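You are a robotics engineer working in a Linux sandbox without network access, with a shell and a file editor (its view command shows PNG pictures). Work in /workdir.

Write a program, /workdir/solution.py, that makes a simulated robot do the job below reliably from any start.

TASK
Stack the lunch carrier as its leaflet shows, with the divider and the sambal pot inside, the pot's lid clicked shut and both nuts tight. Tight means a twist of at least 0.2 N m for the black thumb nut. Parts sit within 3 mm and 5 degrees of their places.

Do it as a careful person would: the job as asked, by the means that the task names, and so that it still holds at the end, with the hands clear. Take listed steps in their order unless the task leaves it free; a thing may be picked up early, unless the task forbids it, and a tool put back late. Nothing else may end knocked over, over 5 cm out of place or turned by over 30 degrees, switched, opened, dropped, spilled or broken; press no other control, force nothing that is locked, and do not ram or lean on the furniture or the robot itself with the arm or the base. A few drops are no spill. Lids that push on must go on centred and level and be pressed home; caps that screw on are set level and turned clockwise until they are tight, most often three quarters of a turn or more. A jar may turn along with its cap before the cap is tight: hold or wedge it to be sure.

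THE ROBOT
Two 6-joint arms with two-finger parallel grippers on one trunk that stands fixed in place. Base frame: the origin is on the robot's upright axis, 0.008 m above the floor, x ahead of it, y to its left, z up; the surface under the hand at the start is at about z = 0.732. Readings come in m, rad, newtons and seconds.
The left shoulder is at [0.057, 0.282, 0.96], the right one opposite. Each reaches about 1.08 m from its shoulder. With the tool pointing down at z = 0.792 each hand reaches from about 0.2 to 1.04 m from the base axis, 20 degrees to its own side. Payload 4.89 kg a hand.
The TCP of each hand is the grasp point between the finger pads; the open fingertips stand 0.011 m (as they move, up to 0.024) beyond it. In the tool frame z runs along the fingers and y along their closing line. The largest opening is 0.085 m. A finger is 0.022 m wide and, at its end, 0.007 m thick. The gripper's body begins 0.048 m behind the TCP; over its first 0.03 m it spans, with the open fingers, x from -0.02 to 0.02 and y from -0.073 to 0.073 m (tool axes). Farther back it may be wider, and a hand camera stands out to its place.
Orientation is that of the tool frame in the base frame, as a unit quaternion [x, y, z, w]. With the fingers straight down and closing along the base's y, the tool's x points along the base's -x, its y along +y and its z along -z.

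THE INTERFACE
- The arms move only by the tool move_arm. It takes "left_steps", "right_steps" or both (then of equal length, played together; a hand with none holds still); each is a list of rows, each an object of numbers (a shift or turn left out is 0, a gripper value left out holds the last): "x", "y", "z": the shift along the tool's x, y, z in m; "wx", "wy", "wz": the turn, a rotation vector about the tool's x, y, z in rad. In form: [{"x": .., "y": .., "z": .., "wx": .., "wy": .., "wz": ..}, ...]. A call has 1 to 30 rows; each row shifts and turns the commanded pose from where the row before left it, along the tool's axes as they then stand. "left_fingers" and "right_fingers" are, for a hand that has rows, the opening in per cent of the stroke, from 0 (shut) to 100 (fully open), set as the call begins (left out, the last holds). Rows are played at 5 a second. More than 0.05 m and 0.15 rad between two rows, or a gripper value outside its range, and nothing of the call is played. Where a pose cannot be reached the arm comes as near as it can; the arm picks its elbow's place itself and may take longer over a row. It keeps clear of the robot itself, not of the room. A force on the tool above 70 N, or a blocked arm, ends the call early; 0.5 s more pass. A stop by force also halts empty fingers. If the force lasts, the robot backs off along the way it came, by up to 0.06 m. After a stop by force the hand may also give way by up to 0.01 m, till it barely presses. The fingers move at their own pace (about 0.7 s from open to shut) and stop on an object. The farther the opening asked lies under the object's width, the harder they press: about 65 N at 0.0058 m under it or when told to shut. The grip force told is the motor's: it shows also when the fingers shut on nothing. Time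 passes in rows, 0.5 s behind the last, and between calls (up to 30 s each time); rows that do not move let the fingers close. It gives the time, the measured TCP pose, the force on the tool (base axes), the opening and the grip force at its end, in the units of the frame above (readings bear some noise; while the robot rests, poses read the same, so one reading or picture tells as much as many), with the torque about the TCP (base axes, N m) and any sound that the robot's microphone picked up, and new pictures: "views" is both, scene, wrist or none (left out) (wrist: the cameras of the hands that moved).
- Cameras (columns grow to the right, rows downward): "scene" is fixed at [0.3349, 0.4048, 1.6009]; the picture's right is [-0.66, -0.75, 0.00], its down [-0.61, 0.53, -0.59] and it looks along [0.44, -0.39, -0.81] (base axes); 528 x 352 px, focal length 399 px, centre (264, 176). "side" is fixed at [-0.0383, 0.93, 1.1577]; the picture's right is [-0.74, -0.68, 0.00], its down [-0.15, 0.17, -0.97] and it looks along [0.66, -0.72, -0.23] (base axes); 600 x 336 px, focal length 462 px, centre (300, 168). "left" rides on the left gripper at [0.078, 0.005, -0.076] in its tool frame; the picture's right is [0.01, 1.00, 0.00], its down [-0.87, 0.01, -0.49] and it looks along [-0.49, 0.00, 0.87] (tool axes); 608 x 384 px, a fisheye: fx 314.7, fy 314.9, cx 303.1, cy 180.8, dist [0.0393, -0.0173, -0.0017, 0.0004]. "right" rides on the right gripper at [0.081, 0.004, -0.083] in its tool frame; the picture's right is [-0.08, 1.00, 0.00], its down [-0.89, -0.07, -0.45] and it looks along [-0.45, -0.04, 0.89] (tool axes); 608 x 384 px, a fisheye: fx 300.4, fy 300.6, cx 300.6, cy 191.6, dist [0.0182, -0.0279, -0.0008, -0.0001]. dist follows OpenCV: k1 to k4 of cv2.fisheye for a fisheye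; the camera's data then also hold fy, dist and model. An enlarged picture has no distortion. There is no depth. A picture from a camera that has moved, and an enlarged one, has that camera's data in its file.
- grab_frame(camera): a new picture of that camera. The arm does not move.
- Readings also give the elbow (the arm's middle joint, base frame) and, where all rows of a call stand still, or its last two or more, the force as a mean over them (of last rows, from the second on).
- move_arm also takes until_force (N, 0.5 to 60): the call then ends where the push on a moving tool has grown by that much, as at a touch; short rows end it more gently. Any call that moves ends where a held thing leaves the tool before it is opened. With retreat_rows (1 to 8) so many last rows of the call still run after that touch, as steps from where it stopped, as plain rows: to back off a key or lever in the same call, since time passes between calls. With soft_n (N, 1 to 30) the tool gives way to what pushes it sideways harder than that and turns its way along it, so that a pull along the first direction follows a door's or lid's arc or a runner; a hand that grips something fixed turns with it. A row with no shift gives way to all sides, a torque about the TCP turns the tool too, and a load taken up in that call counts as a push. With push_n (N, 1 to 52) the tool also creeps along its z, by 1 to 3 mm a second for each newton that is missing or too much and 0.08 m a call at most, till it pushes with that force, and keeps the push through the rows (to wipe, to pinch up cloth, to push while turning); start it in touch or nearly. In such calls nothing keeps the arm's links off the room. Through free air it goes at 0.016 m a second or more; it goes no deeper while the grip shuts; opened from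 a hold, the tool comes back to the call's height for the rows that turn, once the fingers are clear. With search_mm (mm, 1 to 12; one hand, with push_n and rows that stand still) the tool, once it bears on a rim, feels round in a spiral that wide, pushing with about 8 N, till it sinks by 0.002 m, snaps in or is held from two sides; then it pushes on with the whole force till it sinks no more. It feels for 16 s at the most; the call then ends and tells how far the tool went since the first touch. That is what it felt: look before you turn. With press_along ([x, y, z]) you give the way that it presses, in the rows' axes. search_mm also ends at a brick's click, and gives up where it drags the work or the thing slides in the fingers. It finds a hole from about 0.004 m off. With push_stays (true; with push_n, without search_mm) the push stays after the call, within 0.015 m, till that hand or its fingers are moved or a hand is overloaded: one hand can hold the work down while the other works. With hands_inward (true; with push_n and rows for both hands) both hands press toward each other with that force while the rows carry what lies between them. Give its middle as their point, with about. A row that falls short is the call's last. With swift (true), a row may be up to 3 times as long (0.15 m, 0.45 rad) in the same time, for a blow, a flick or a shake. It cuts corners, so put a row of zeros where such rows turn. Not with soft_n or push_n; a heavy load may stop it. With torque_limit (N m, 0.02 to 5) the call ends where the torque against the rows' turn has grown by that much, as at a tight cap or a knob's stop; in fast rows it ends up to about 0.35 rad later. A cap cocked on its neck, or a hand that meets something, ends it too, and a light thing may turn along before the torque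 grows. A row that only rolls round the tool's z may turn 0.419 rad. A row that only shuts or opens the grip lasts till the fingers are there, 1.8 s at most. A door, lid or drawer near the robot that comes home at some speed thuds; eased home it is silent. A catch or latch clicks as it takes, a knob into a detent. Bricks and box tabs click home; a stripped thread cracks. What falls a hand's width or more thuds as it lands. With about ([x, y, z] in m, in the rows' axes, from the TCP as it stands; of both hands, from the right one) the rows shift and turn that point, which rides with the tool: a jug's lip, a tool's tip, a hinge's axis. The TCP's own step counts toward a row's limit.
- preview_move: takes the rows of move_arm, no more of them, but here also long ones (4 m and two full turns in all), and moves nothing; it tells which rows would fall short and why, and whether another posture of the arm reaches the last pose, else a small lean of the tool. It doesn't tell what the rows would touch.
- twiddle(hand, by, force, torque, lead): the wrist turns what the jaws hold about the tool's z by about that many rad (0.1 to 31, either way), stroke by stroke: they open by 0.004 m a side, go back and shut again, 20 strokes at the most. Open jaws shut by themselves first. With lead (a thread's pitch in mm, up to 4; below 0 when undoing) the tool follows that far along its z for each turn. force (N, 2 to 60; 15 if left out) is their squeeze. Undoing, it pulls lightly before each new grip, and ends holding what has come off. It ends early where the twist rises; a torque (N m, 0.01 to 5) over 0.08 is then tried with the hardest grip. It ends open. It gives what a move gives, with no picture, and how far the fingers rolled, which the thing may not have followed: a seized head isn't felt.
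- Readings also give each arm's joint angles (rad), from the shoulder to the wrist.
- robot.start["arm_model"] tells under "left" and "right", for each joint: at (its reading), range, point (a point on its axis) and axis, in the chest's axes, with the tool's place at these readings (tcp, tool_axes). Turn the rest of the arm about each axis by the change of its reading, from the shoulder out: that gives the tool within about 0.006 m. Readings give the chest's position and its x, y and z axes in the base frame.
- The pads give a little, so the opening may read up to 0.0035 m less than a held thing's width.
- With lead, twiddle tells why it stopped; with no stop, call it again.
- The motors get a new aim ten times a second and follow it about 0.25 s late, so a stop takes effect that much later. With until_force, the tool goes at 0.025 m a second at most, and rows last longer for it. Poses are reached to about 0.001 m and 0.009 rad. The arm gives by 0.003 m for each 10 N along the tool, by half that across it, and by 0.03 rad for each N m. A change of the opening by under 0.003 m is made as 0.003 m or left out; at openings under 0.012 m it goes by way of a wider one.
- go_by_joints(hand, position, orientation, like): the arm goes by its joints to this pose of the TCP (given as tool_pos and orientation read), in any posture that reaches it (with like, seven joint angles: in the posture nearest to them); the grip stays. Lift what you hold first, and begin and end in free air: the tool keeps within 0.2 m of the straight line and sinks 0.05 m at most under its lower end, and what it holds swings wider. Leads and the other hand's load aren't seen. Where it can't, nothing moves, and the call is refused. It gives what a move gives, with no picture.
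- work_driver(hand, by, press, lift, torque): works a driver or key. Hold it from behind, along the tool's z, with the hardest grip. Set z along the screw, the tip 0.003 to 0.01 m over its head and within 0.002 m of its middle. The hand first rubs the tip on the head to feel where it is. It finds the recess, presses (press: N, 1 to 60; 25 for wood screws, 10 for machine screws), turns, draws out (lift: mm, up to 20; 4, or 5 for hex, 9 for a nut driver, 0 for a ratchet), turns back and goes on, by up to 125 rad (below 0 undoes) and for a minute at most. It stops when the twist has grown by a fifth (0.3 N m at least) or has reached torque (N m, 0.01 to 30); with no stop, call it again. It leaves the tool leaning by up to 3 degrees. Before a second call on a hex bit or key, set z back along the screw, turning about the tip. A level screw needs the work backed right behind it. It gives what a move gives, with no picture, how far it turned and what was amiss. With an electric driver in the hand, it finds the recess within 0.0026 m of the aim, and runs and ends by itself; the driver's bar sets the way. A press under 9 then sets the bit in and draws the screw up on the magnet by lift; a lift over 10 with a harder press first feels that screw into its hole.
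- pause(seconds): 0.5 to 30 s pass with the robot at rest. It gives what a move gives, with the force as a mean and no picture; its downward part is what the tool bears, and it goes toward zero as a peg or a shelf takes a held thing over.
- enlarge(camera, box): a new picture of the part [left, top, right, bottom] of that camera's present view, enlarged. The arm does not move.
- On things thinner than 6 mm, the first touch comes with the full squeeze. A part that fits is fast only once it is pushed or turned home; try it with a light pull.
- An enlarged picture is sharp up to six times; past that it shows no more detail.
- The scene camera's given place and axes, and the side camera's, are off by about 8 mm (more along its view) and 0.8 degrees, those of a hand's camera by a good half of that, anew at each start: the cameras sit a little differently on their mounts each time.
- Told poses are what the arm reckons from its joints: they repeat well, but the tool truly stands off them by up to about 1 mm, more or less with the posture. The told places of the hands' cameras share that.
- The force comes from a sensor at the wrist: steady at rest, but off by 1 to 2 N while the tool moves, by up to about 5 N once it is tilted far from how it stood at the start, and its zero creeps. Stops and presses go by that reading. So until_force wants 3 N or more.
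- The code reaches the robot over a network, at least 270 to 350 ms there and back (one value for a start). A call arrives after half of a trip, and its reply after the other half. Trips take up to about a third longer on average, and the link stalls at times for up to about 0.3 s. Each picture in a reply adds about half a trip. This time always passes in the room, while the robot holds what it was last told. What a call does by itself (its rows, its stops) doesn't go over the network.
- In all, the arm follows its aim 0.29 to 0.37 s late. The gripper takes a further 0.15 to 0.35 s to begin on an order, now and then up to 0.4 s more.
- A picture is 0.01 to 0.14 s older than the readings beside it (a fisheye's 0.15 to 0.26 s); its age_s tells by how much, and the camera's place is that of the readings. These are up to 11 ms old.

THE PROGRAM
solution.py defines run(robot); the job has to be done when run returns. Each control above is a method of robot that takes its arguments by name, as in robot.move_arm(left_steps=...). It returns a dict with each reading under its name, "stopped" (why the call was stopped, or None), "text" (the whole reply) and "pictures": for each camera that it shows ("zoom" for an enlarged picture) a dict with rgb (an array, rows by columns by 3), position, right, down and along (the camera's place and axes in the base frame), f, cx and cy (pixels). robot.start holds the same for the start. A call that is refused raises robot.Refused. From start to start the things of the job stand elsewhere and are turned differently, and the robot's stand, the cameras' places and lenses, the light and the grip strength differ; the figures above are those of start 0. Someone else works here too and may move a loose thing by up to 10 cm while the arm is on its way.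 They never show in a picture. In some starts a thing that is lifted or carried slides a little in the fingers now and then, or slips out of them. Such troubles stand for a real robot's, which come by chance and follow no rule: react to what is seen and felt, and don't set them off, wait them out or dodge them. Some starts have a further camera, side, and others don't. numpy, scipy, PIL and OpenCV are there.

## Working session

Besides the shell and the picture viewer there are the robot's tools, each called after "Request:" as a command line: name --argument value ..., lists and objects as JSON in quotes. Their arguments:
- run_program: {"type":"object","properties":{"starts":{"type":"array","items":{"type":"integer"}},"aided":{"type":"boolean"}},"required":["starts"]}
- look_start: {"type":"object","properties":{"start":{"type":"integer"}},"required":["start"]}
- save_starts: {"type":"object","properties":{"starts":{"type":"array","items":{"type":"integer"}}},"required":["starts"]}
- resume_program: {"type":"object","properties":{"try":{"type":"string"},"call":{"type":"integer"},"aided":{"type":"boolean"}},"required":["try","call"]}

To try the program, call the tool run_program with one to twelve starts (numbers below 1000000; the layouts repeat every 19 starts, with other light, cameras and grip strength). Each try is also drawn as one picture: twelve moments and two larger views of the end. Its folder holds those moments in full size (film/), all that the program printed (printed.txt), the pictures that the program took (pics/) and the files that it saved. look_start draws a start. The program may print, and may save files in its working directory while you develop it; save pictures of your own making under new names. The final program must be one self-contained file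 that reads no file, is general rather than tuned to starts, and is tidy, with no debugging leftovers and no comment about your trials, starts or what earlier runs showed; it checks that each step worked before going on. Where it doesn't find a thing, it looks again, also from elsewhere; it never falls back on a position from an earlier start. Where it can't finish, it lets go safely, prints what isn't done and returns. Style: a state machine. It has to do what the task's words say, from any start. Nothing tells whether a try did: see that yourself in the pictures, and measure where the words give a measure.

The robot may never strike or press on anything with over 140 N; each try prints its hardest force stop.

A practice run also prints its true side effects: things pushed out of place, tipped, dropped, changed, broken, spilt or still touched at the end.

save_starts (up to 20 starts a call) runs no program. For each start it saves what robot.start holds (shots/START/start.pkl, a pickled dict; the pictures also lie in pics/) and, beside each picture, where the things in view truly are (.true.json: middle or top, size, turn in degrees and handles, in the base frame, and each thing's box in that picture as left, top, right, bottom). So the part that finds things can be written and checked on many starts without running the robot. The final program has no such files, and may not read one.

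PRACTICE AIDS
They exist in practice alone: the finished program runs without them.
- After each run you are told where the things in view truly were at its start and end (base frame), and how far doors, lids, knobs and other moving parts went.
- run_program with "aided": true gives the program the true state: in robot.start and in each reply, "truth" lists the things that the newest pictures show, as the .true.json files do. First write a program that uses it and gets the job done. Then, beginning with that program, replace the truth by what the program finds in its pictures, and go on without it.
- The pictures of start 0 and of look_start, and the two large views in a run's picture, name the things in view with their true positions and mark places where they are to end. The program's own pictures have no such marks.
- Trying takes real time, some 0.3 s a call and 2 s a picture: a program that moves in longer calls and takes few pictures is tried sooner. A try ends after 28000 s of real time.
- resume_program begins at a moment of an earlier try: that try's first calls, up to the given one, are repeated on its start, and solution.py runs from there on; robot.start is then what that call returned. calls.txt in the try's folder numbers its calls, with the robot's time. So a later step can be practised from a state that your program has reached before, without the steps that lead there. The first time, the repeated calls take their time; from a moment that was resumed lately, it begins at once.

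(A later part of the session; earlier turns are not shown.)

```bash
cd /workdir && . dev/env; ls -la src dev; wc -l src/*.py
```

```text
dev:
total 82700
drwxr-xr-x 2 agent agent     4096 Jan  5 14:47 .
drwxr-xr-x 9 agent agent     4096 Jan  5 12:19 ..
-rw-r--r-- 1 agent agent      137 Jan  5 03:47 DC.json
-rw-r--r-- 1 agent agent       35 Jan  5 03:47 DD.json
-rw-r--r-- 1 agent agent      140 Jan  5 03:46 DH.json
-rw-r--r-- 1 agent agent      159 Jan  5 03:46 DL.json
-rw-r--r-- 1 agent agent       78 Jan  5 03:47 DN.json
-rw-r--r-- 1 agent agent       47 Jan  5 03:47 DO.json
-rw-r--r-- 1 agent agent       97 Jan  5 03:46 DP.json
-rw-r--r-- 1 agent agent      227 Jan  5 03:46 DT.json
-rw-r--r-- 1 agent agent     2186 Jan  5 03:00 base0.py
-rw-r--r-- 1 agent agent     1028 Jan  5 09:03 both.py
-rw-r--r-- 1 agent agent      714 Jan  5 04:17 build.py
-rw-r--r-- 1 agent agent    41320 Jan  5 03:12 collect.py
-rw-r--r-- 1 agent agent      429 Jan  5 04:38 ed.py
-rw-r--r-- 1 agent agent       84 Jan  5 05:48 env
-rw-r--r-- 1 agent agent     1975 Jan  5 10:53 fake.py
-rw-r--r-- 1 agent agent      434 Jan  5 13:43 fallen.py
-rw-r--r-- 1 agent agent     2037 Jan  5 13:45 fallen_poses.pkl
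-rw-r--r-- 1 agent agent 84330156 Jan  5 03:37 fingers.pkl
-rw-r--r-- 1 agent agent     2128 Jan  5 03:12 hand0.py
-rw-r--r-- 1 agent agent     5185 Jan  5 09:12 harness.py
-rw-r--r-- 1 agent agent     1160 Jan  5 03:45 learn.py
-rwxr-xr-x 1 agent agent      334 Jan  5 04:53 lg
-rw-r--r-- 1 agent agent     2933 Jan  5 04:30 lib.py
-rw-r--r-- 1 agent agent      861 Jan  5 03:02 mont.py
-rw-r--r-- 1 agent agent     6486 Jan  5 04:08 mounts.pkl
-rw-r--r-- 1 agent agent     1445 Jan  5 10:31 nt.py
-rw-r--r-- 1 agent agent      568 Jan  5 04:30 runs.py
-rw-r--r-- 1 agent agent     3588 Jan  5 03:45 shapes_p.py
-rw-r--r-- 1 agent agent     1071 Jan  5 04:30 show.py
-rw-r--r-- 1 agent agent     6441 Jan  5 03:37 sift_mounts.pkl
-rw-r--r-- 1 agent agent     1283 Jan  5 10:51 sm.py
-rw-r--r-- 1 agent agent     1268 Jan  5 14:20 t_fallen.py
-rw-r--r-- 1 agent agent     1203 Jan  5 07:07 t_hold.py
-rw-r--r-- 1 agent agent      994 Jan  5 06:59 t_load.py
-rw-r--r-- 1 agent agent     1071 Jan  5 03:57 t_loc.py
-rw-r--r-- 1 agent agent     1112 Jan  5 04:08 t_loc2.py
-rw-r--r-- 1 agent agent      502 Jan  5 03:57 t_loc3.py
-rw-r--r-- 1 agent agent     1169 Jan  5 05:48 t_plan.py
-rw-r--r-- 1 agent agent     2480 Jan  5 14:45 t_right.py
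-rw-r--r-- 1 agent agent      910 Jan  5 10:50 t_scale.py
-rw-r--r-- 1 agent agent     1165 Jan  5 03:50 t_spot.py
-rw-r--r-- 1 agent agent      760 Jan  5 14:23 t_upright.py
-rw-r--r-- 1 agent agent      773 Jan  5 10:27 tq.py
-rw-r--r-- 1 agent agent      559 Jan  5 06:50 tr.py
-rw-r--r-- 1 agent agent    31322 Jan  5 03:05 truth.json
-rw-r--r-- 1 agent agent    31452 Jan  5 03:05 truth0.py
-rw-r--r-- 1 agent agent     2391 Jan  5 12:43 x_drop.py
-rw-r--r-- 1 agent agent     1921 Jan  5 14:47 x_fall.py
-rw-r--r-- 1 agent agent     1869 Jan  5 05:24 x_nut1.py
-rw-r--r-- 1 agent agent    26006 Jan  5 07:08 x_prev.py
-rw-r--r-- 1 agent agent      251 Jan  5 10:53 x_retest.py
-rw-r--r-- 1 agent agent     1125 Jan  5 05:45 x_room.py
-rw-r--r-- 1 agent agent        0 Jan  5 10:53 x_truth.py

src:
total 132
drwxr-xr-x 2 agent agent  4096 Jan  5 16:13 .
drwxr-xr-x 9 agent agent  4096 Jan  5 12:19 ..
-rw-r--r-- 1 agent agent  6685 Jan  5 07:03 10_geom.py
-rw-r--r-- 1 agent agent 12223 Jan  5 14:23 20_solids.py
-rw-r--r-- 1 agent agent  2232 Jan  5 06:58 22_hand_shape.py
-rw-r--r-- 1 agent agent  4613 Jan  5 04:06 25_calib.py
-rw-r--r-- 1 agent agent 11862 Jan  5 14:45 30_parts.py
-rw-r--r-- 1 agent agent 10208 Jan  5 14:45 35_find.py
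-rw-r--r-- 1 agent agent  9024 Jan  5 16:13 40_hand.py
-rw-r--r-- 1 agent agent 12997 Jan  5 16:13 45_plan.py
-rw-r--r-- 1 agent agent  5130 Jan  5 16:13 48_scene.py
-rw-r--r-- 1 agent agent 32346 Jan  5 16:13 50_job.py
   185 src/10_geom.py
   258 src/20_solids.py
    52 src/22_hand_shape.py
    88 src/25_calib.py
   204 src/30_parts.py
   177 src/35_find.py
   196 src/40_hand.py
   241 src/45_plan.py
    88 src/48_scene.py
   641 src/50_job.py
  2130 total
```

```bash
cd /workdir && cat src/10_geom.py src/22_hand_shape.py src/30_parts.py
```

```text
"""Stacks the lunch carrier as its leaflet shows.

Every part is known as a few simple solids. The hand cameras find a part by its colours and measure it by fitting
those solids to the edges in their pictures: on the table, in the fingers, and in its place on the carrier.
`Job` is the state machine that takes the parts one after the other.
"""
from collections import Counter
from copy import copy
from dataclasses import dataclass, field, replace
from enum import Enum, auto
from functools import cached_property
from itertools import product

import cv2
import numpy as np
from scipy.optimize import least_squares
from scipy.spatial.transform import Rotation

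MM = 0.001
X, Y, Z = np.eye(3)


# ---------------------------------------------------------------- geometry

def unit(v):
    v = np.asarray(v, float)
    return v / np.maximum(np.linalg.norm(v, axis=-1, keepdims=True), 1e-12)


def wrap(angle, period=2 * np.pi):
    return (angle + period / 2) % period - period / 2


def frame(position=(0, 0, 0), rotation=np.eye(3)):
    """A pose as a 4 x 4 matrix."""
    pose = np.eye(4)
    pose[:3, :3] = rotation
    pose[:3, 3] = position
    return pose


def turn(rotvec):
    return frame(rotation=Rotation.from_rotvec(rotvec).as_matrix())


def twist(six):
    """The pose for a shift (first three) and a rotation vector (last three)."""
    return frame(six[:3]) @ turn(six[3:6])


def inverse(pose):
    return frame(-pose[:3, :3].T @ pose[:3, 3], pose[:3, :3].T)


def apply(pose, points):
    return np.asarray(points, float) @ pose[:3, :3].T + pose[:3, 3]


def shifted(pose, by):
    return frame(by) @ pose


def at_height(pose, z):
    return shifted(pose, (z - pose[2, 3]) * Z)


def rotvec_of(pose):
    return Rotation.from_matrix(pose[:3, :3]).as_rotvec()


def yaw_of(pose):
    return np.arctan2(pose[1, 0], pose[0, 0])


def tilt_of(pose):
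    return np.arccos(np.clip(pose[2, 2], -1, 1))


def upright(position, yaw=0.0):
    return frame(position) @ turn(yaw * Z)


def gap(a, b):
    """Distance and angle between two poses."""
    return np.linalg.norm(a[:3, 3] - b[:3, 3]), np.linalg.norm(rotvec_of(inverse(a) @ b))


def hand_pose(position, yaw=0.0, lean=0.0):
    """Fingers down; at yaw 0 the camera is on the robot's side, and a lean tips the fingers away from it."""
    return upright(position, yaw) @ turn((np.pi - lean) * Y)


def hand_yaw(pose):
    return np.arctan2(-pose[0, 1], pose[1, 1])


def between(start, goal, stride):
    """Hand poses from start to goal; the wrist unwinds rather than taking the shorter way round."""
    way = goal[:3, 3] - start[:3, 3]
    spin = (hand_yaw(goal) - hand_yaw(start)) * Z
    lean = rotvec_of(inverse(turn(spin) @ start) @ goal)
    count = 1 + int(max(np.linalg.norm(way) / stride, (abs(spin[2]) + np.linalg.norm(lean)) / 0.145))
    return [frame(start[:3, 3] + share * way, (turn(share * spin) @ start @ turn(share * lean))[:3, :3])
            for share in np.linspace(0, 1, count + 1)]


def circle_of(centre, radius, count=12):
    angles = np.arange(count) * 2 * np.pi / count
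    return np.asarray(centre) + radius * np.column_stack([np.cos(angles), np.sin(angles), 0 * angles])


# ---------------------------------------------------------------- pictures

class View:
    """A picture with its camera. `mount` is the measured error of the camera's told place."""

    def __init__(self, picture, mount=np.eye(4)):
        self.rgb = np.ascontiguousarray(picture["rgb"])
        axes = np.column_stack([picture["right"], picture["down"], picture["along"]])
        self.told = frame(picture["position"], Rotation.from_matrix(axes).as_matrix())
        self.pose = self.told @ mount
        self.focal = np.array([picture["f"], picture.get("fy", picture["f"])])
        self.dist = picture["dist"] if picture.get("model") == "fisheye" else None
        self.centre = np.array([picture["cx"], picture["cy"]]) - (0.0 if self.dist is None else 0.5)
        self.size = np.array(self.rgb.shape[1::-1])
        self.free = np.ones(self.rgb.shape[:2], np.uint8)
        self.screens = []
        self._lab = None
        self.number = picture.get("number")  #DEV

    @property
    def eye(self):
        return self.pose[:3, 3]

    @property
    def lab(self):
        if self._lab is None:
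            smooth = cv2.GaussianBlur(self.rgb.astype(np.float32) / 255, (0, 0), 0.7)
            self._lab = cv2.cvtColor(smooth, cv2.COLOR_RGB2Lab)
        return self._lab

    def _bend(self, angle):
        return 1 + sum(k * angle ** (2 * i + 2) for i, k in enumerate(self.dist))

    def project(self, points, pose=None):
        local = apply(inverse(self.pose if pose is None else pose), points)
        if self.dist is None:
            return self.centre + self.focal * local[..., :2] / np.maximum(local[..., 2:], 1e-3)
        radius = np.maximum(np.linalg.norm(local[..., :2], axis=-1, keepdims=True), 1e-9)
        angle = np.minimum(np.arctan2(radius, local[..., 2:]), 1.45)
        return self.centre + self.focal * local[..., :2] / radius * angle * self._bend(angle)

    def local_rays(self, pixels):
        flat = (np.asarray(pixels, float) - self.centre) / self.focal
        radius = np.maximum(np.linalg.norm(flat, axis=-1, keepdims=True), 1e-9)
        angle = np.arctan(radius)
        if self.dist is not None:
            for _ in range(8):
                angle = np.minimum(radius / self._bend(angle), 1.45)
        return np.concatenate([flat / radius * np.sin(angle), np.cos(angle)], axis=-1)

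    def rays(self, pixels):
        return self.local_rays(pixels) @ self.pose[:3, :3].T

    def on_level(self, pixels, z):
        rays = self.rays(pixels)
        return self.eye + rays * (z - self.eye[2]) / rays[..., 2:]

    def shows(self, pixels, margin=3):
        inside = np.all((pixels >= margin) & (pixels <= self.size - 1 - margin), axis=-1)
        whole = np.clip(np.rint(pixels), 0, self.size - 1).astype(int)
        return inside & (self.free[whole[..., 1], whole[..., 0]] > 0)

    def sample(self, pixels, image=None):
        """Colours (Lab, unless another image is given) at an array of pixels."""
        image = self.lab if image is None else image
        grid = np.asarray(pixels, np.float32).reshape(-1, pixels.shape[-2], 2)
        values = cv2.remap(image, grid, None, cv2.INTER_LINEAR, borderMode=cv2.BORDER_REPLICATE)
        return values.reshape(pixels.shape[:-1] + image.shape[2:])

    def hide(self, corners):
        """Marks as unusable what lies behind the convex body with these corners."""
        pixels = np.clip(self.project(corners), -20000, 20000).astype(np.int32)
        cv2.fillConvexPoly(self.free, cv2.convexHull(pixels), 0)



# ---------------------------------------------------------------- the gripper's shape (tool axes)

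FULL_OPENING = 0.0855


def fingertip(opening):
    """How far the fingertips stand beyond the TCP at this opening."""
    return np.sqrt(0.05715 ** 2 - (opening / 2 - 0.0055) ** 2) - 0.0324


def wrist_of(pose):
    return apply(pose, -0.242 * Z)


def open_pads():
    """The pads of the open gripper, with the edges that its own camera sees."""
    tip, solids = fingertip(FULL_OPENING) / MM, []
    heel = tip - 37.5
    for side in (-1, 1):
        face, seam, back = side * (FULL_OPENING / 2 / MM + np.array([0, 1.37, 6.6]))
        lines = [((x, y, heel + 1), (x, y, tip - 6), 1) for x, y in ((11, seam), (11, back), (-11, face))]
        lines += [((-6, face, tip), (6, face, tip), 2), ((11, seam, heel), (11, back, heel), 3),
                  ((9.58, seam, tip - 1.42), (9.58, back, tip - 1.42), 3)]
        solids.append(Block((-11, face, heel), (11, back, tip - 8), lines=lines, spacing=1.0))
    return solids


def finger_blocks(opening):
    tip, face = fingertip(opening) / MM, opening / 2 / MM
    blocks = [Block((-22, -45, -48), (22, 45, -70))]
    for side in (-1, 1):
        blocks += [Block((-11.8, side * (face - 0.6), tip + 0.6), (11.8, side * (face + 8.5), tip - 40)),
                   Block((-10, side * (face + 7), tip - 8), (10, side * (face + 17), tip - 40)),
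                   Block((-15, side * (face + 1), tip - 37), (17, side * (face + 26), tip - 50)),
                   Block((-20, side * min(face, 18), tip - 46), (21, side * max(face + 34, 45), -65))]
    return blocks


def hand_blocks(opening, camera):
    """Boxes round the fingers, the knuckles, the wrist, and the camera at this pose with its stalk."""
    return finger_blocks(opening) + [
        Block((-20, -73, -48), (20, 73, -115)), Block((-40, -42, -70), (40, 42, -240)),
        Block((-17, -17, 3), (17, 17, -32), at=camera[:3, 3] / MM, rotvec=rotvec_of(camera)),
        Block((38, -14, -85), (80, 14, -135))]


def hide_gripper(view, tool, opening):
    """Marks the parts of a picture that the camera's own gripper covers."""
    for block in finger_blocks(opening):
        view.hide(apply(tool, block.corners() * MM))

# ---------------------------------------------------------------- the parts (mm, origin under the middle)

ROD_X, ROD_TOP, BASE_HEIGHT, TIN_HEIGHT, FOOT, FLOOR, PLATE = 75.05, 184.0, 55.0, 58.0, 5.0, 8.0, 3.0
SLOT_FLOOR = 4.2
STOREY = TIN_HEIGHT - FOOT
LID_TOP = BASE_HEIGHT + 2 * STOREY + PLATE
PITCH = 1.0
SNUG = 0.13                             # N m: the twist of a nut that has come down on the handle
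TIGHT = {0.6: 1, 0.42: 6, 0.25: 50}     # twists (N m), and after how many nudges that bear them a nut is tight
POT_HEIGHT, POT_SHOULDER, CAP_HEIGHT, NUT_HEIGHT, DIVIDER_HEIGHT, GRIP_Z = 31.0, 24.0, 12.0, 15.0, 42.8, 45.8

# Colour measures as weights of log red, green and blue; their differences ignore exposure and colour cast.
DARK, PALE, REDDISH, GREENISH, WHITISH = (-1, 0, 0), (-1, 0, 1), (1, -1, 0), (-1, 1, 0), (-0.7, 0, 1)


@dataclass(eq=False)
class Part:
    """What a part looks like and how it can be held."""
    name: str
    core: list                                  # its solids, but for the ears
    cues: list                                  # colour measure, a clear difference, pairs of points (more, less)
    ears: list = field(default_factory=list)    # the solids that show how a round core is turned
    oblong: bool = False
    hues: tuple = None                          # the range of its enamel's hue
    faintest: float = 0.4                       # the least fit of its cues that is worth a closer look
    doubt: float = 2.5                          # by how much its height may be misjudged when it is in its place
    holds: list = field(default_factory=list)   # middle of the grip, the hand's yaw, and a cost
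    width: float = 0.0                          # between the pads
    squeezes: tuple = (np.inf,)                 # by how much the opening asked may lie under that, gentlest first
    depth: float = 0.0                          # how far the fingertips go past the middle of the grip
    gape: float = 15.0                          # by how much the fingers open wider than that width
    stance: np.ndarray = field(default_factory=frame)   # how it lies on the table
    fallen: "Part" = None                       # how it looks and is held when it has fallen over

    @property
    def solids(self):
        return self.core + self.ears

    @property
    def height(self):
        return max(solid.corners()[:, 2].max() for solid in self.core)

    @property
    def middle(self):
        return self.height / 2 * Z

    @property
    def is_round(self):
        return not (self.oblong or self.ears)

    @property
    def looks(self):
        return [self, self.fallen] if self.fallen else [self]

    def stance_at(self, scale):
        return frame(self.stance[:3, 3] * MM * scale, self.stance[:3, :3])

    def may_fall(self, axis, cues, **grip):
        """Adds how the part looks when it lies on its side, fallen over about this axis."""
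        pose = turn(np.pi / 2 * axis) @ frame(-self.middle)
        lowest = min(apply(pose, solid.corners())[:, 2].min() for solid in self.core)
        self.fallen = replace(self, cues=cues, stance=shifted(pose, -lowest * Z), gape=9.0, **grip)


def bowl(height, foot):
    under = [(0, 0, 0)] + ([(58.5, 0, 0.3), (58.5, foot, 0)] if foot else [])
    return Turned(under + [(62, foot, 0.3), (62, height - 2.1, 0), (63.45, height - 2.1, 1), (63.45, height, 1),
                           (59.8, height, 1), (59.8, height - 2.1, 1), (60, height - 2.1, 0), (60, foot + 3, 0),
                           (0, foot + 3, 0)], flank=0.5, spacing=4)


def eyelets(top, bore, radius, neck, root):
    solids, low = [], top - 2.9
    for side in (-1, 1):
        joint = side * (ROD_X - np.sqrt(radius ** 2 - neck ** 2))
        lines = [((side * root, y, z), (joint, y, z), 1) for y in (-neck, neck) for z in (low, top)]
        solids += [Turned([(bore, low, 0.6), (radius, low, 0.6), (radius, top, 1), (bore, top, 1.5), (bore, low, 0)],
                          at=(side * ROD_X, 0, 0), spacing=1.5),
                   Block((side * root, 0.3 - neck, low), (side * (ROD_X - bore - 1), neck - 0.3, top + 0.3),
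                         lines=lines, spacing=2)]
    return solids


def ring(more, more_z, less, less_z, count=16):
    """Pairs of points on two circles round the upright axis."""
    return list(zip(circle_of(more_z * Z, more, count), circle_of(less_z * Z, less, count)))


def all_round(z, cost=lambda yaw: 0.0):
    return [(z * Z, yaw, cost(yaw)) for yaw in np.radians(np.arange(0, 360, 15))]


ROD_TIPS = [Turned([(2.95, 166.4, 0), (2.95, ROD_TOP - 1.5, 1), (1.97, ROD_TOP, 1), (0, ROD_TOP, 0)],
                   at=(side * ROD_X, 0, 0), spacing=1) for side in (-1, 1)]
RODS = ROD_TIPS + [solid for side in (-1, 1) for solid in (
    Turned([(2.95, 27, 0), (2.95, 166.4, 0.3)], at=(side * ROD_X, 0, 0)),
    Block((side * 62, -5.9, 22), (side * 81, 5.9, 27), 0.6))]
POT_SEAT = Turned([(25.5, FLOOR + 0.3, 0.3), (25.5, 15, 0.5), (21.8, 15, 0.5), (21.8, FLOOR + 0.3, 0.3)])
RIM_CUES = [(DARK, 0.3, ring(61.6, 57, 56, 57, 32)), (DARK, 0.15, ring(61.6, 57, 67, 57, 32))]
TIN = dict(cues=RIM_CUES, faintest=0.2, ears=eyelets(43.9, 4.0, 9.5, 6.0, 62.0), width=3.6, depth=11,
           holds=[(apply(turn(yaw * Z), (0, side * 61.4, 47)), yaw, abs(np.sin(yaw))) for side in (-1, 1)
                  for yaw in np.radians([0, 15, -15, 30, -30, 180, 195, 165, 210, 150])])

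GREEN_TIN = Part("green tin", [bowl(BASE_HEIGHT, 0)], RIM_CUES, ears=RODS, hues=(100, 180), faintest=0.2)
YELLOW_TIN = Part("yellow tin", [bowl(TIN_HEIGHT, FOOT), POT_SEAT], hues=(54, 100), **TIN)
RED_TIN = Part("red tin", [bowl(TIN_HEIGHT, FOOT)], hues=(0, 54), **TIN)
DIVIDER = Part(
    "divider",
    [Block((-1.55, -57.9, 0), (1.55, 57.9, DIVIDER_HEIGHT), spacing=2)],
    [(PALE, 0.8, [((0, y, 40), (x, y, 40)) for x in (-40, 40) for y in range(-50, 51, 25)]),
     (PALE, 0.8, [((0, side * 52, z), (0, side * 65, z)) for side in (-1, 1) for z in (6, 22, 40)]),
     ((0, -1, 1), 0.3, [((0, y, z), (0, np.sign(y) * 70, z)) for y in (-40, -15, 15, 40) for z in (22, 40)])],
    oblong=True, doubt=4.5, width=3.1, depth=9,
    holds=[((0, y, 33.8), side * np.pi / 2, abs(y) / 200) for y in (0, -15, 15, -30, 30) for side in (-1, 1)])
POT = Part(
    "sambal pot",
    [Turned([(0, 0, 0), (19.5, 0, 0), (21, 1.5, 1), (21, POT_SHOULDER, 1), (18.55, POT_SHOULDER, 0.3), (18.55, 30, 1),
             (17.6, POT_HEIGHT, 0.5), (15.9, POT_HEIGHT, 1), (15.9, 28.1, 1), (0, 28.1, 0)], spacing=2)],
    [(PALE, 0.4, ring(18, 29, 9, 29) + ring(18, 29, 13, 29)), (WHITISH, 0.25, ring(18, 29, 32, 15)),
     (REDDISH, 0.2, ring(4, 29, 18, 29))],
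    holds=all_round(18), width=42, squeezes=(1.3, 1.7, 2.1), depth=6.5)
ORANGE_LID = Part(
    "orange lid",
    [Turned([(0, 9.8, 0), (18.5, 9.8, 0.6), (18.5, 1.1, 0.6), (19.6, 0, 1), (22.45, 0, 1), (22.45, 10.45, 1),
             (20.95, CAP_HEIGHT, 1), (0, CAP_HEIGHT, 0)], spacing=1.5)],
    [((1, 0, 0), 0.08, ring(18, 11, 28, 6) + ring(19, 6, 25, 6)), ((2, -1, 0), 0.15, ring(8, 11, 29, 6)),
     ((1, -0.75, 0), 0.06, ring(18, 11, 27, 6) + ring(13, 11, 34, 6))],
    holds=all_round(7.5), width=44.9, squeezes=(3.2, 4.2), depth=4.5)
GREEN_LID = Part(
    "green lid",
    [Turned([(0, 0, 0), (58.5, 0, 0.1), (58.5, FOOT, 0), (63.4, FOOT, 1), (63.4, 6.9, 1), (62.6, 7.7, 0), (0, 7.7, 0)],
            spacing=4),
     Turned([(10.5, 8, 1), (10.5, 24.55, 0.5), (9.1, 26, 1), (0, 26, 0)], spacing=1.5)],
    [(GREENISH, 0.3, ring(58, 7, 69, 7, 24) + ring(40, 7, 72, 7)), (DARK, 0.5, ring(5, 22, 70, 7)),
     ((0, -1, 0), 0.5, ring(5, 22, 25, 7))],
    ears=eyelets(8.0, 3.75, 9.5, 6.2, 63.4), holds=all_round(18, lambda yaw: 0.25 * abs(np.cos(yaw))), width=21, depth=7)
HANDLE = Part(
    "handle",
    eyelets(PLATE, 3.7, 11.5, 10.9, 35.8) + [
        Block((-33, -10.7, 0), (-35.8, 10.7, 55), spacing=1.2), Block((33, -10.7, 0), (35.8, 10.7, 55), spacing=1.2),
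        Turned([(8.7, -32.9, 1), (8.7, 32.9, 1)], at=(0, 0, GRIP_Z), rotvec=np.pi / 2 * Y)],
    [(PALE, 0.25, [((side * x, y * 7, 3), (side * x, y * 16, 3)) for x in (50, 60, 69, 78) for y in (-1, 1)]
      + [((side * 83, 0, 3), (side * 92, 0, 3))] * 2) for side in (-1, 1)]
    + [((0.5, -1, -0.5), 0.4, [((x, 0, 48), (x, y, 48)) for x in range(-26, 27, 13) for y in (-17, 17)])],
    oblong=True, faintest=0.35, holds=[(GRIP_Z * Z, yaw, 0.0) for yaw in (0, np.pi)], width=17.4, depth=12)
NUT = Part(
    "thumb nut",
    [Turned([(0, 0, 0), (9, 0, 0.2), (9, 5, 0), (13.6, 5, 1), (13.6, 13.4, 1), (12.2, NUT_HEIGHT, 1),
             (0, NUT_HEIGHT, 0)], spacing=1.5), Turned([(3.2, NUT_HEIGHT, 1.5)], spacing=0.5)],
    [(DARK, 0.6, ring(8, 14, 24, 8) + ring(10, 8, 19, 8)), (PALE, 0.25, ring(8, 14, 26, 8)),
     (REDDISH, 0.08, ring(25, 8, 8, 14))],
    holds=all_round(10.5), width=26.8, depth=6)
LARGE_FIRST = [YELLOW_TIN, RED_TIN, GREEN_LID, HANDLE, DIVIDER, POT, ORANGE_LID, NUT]

FACE = ([((side * 13, y, 2), (side * 30, y, 2)) for side in (-1, 1) for y in (-45, -15, 15, 45)]
        + [((x, side * 50, 2), (x, side * 67, 2)) for side in (-1, 1) for x in (-10, 10)])
DIVIDER.may_fall(
    Y, [(PALE, 0.6, FACE), ((0, -1, 1), 0.25, FACE)], width=DIVIDER_HEIGHT, squeezes=(3.5, 4.5), depth=4.5,
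    holds=[((0, y, 1.55), side * np.pi / 2, 0.42 - abs(y) / 100) for y in (-42, 42, -26, 26) for side in (-1, 1)])
HANDLE.may_fall(
    X, [(PALE, 0.2, [((side * x, 26, 11), (side * x, y, 11)) for x in (45, 58) for y in (10, 42)]
         + [((side * 34.4, y, 11), (side * x, y, 11)) for x in (18, 50) for y in (0, 12)]) for side in (-1, 1)]
    + [((0.5, -1, -0.5), 0.4, [((x, -18, 11), (x, y, 11)) for x in (-24, -8, 8, 24) for y in (-36, 0)])],
    width=71.6, depth=4)
POT.may_fall(X, [(WHITISH, 0.25, ring(8, 21, 36, 21) + ring(13, 21, 30, 21))], depth=8)
ORANGE_LID.may_fall(X, [(colour, 1.5 * clear, ring(4, 22, 28, 22)) for colour, clear, _ in ORANGE_LID.cues], depth=4)
NUT.may_fall(X, [(DARK, 0.6, ring(5, 13, 22, 13)), (PALE, 0.25, ring(5, 13, 26, 13))], depth=4)


@dataclass(eq=False)
class Step:
    """One picture of the leaflet."""
    part: Part
    hand: str
    seat: np.ndarray        # where the part belongs, from under the middle of the green tin
    entry: float            # the height over its seat at which it meets what takes it
    host: list              # the solids that take it
    proud: float = 0.0      # how far over its seat it may rest until it is pressed or screwed home
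    action: str = "fit"     # or, for a nut that is on its rod already, "start" or "tighten"
    raised: float = 0.0     # how far over its seat the part was seen after this step

    @property
    def place(self):
        return tuple(self.seat)

    @cached_property
    def solids(self):
        return [solid.moved(self.seat) for solid in self.part.solids]


def leaflet():
    """The steps in their order. One nut is started before the other is tightened, lest that one lever the lid up."""
    first, second, third = (BASE_HEIGHT - FOOT + index * STOREY for index in range(3))
    yellow = Step(YELLOW_TIN, "left", first * Z, ROD_TOP - 41 - first, GREEN_TIN.solids)
    pot = Step(POT, "right", (first + FLOOR) * Z, 7, yellow.solids)
    nuts = [Step(NUT, "right", tip.pose[:3, 3] + (LID_TOP + PLATE) * Z, ROD_TOP - LID_TOP - PLATE, [tip], 8)
            for tip in ROD_TIPS]
    return [Step(DIVIDER, "right", SLOT_FLOOR * Z, BASE_HEIGHT - SLOT_FLOOR, GREEN_TIN.solids), yellow, pot,
            Step(ORANGE_LID, "right", pot.seat + POT_SHOULDER * Z, POT_HEIGHT - POT_SHOULDER, pot.solids, 2),
            Step(RED_TIN, "left", second * Z, ROD_TOP - 41 - second, GREEN_TIN.solids),
            Step(GREEN_LID, "right", third * Z, ROD_TOP - FOOT - third, RODS),
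            Step(HANDLE, "right", LID_TOP * Z, ROD_TOP - LID_TOP, RODS, 2),
            *nuts, replace(nuts[1], action="start"), *(replace(nut, action="tighten") for nut in nuts)]
```

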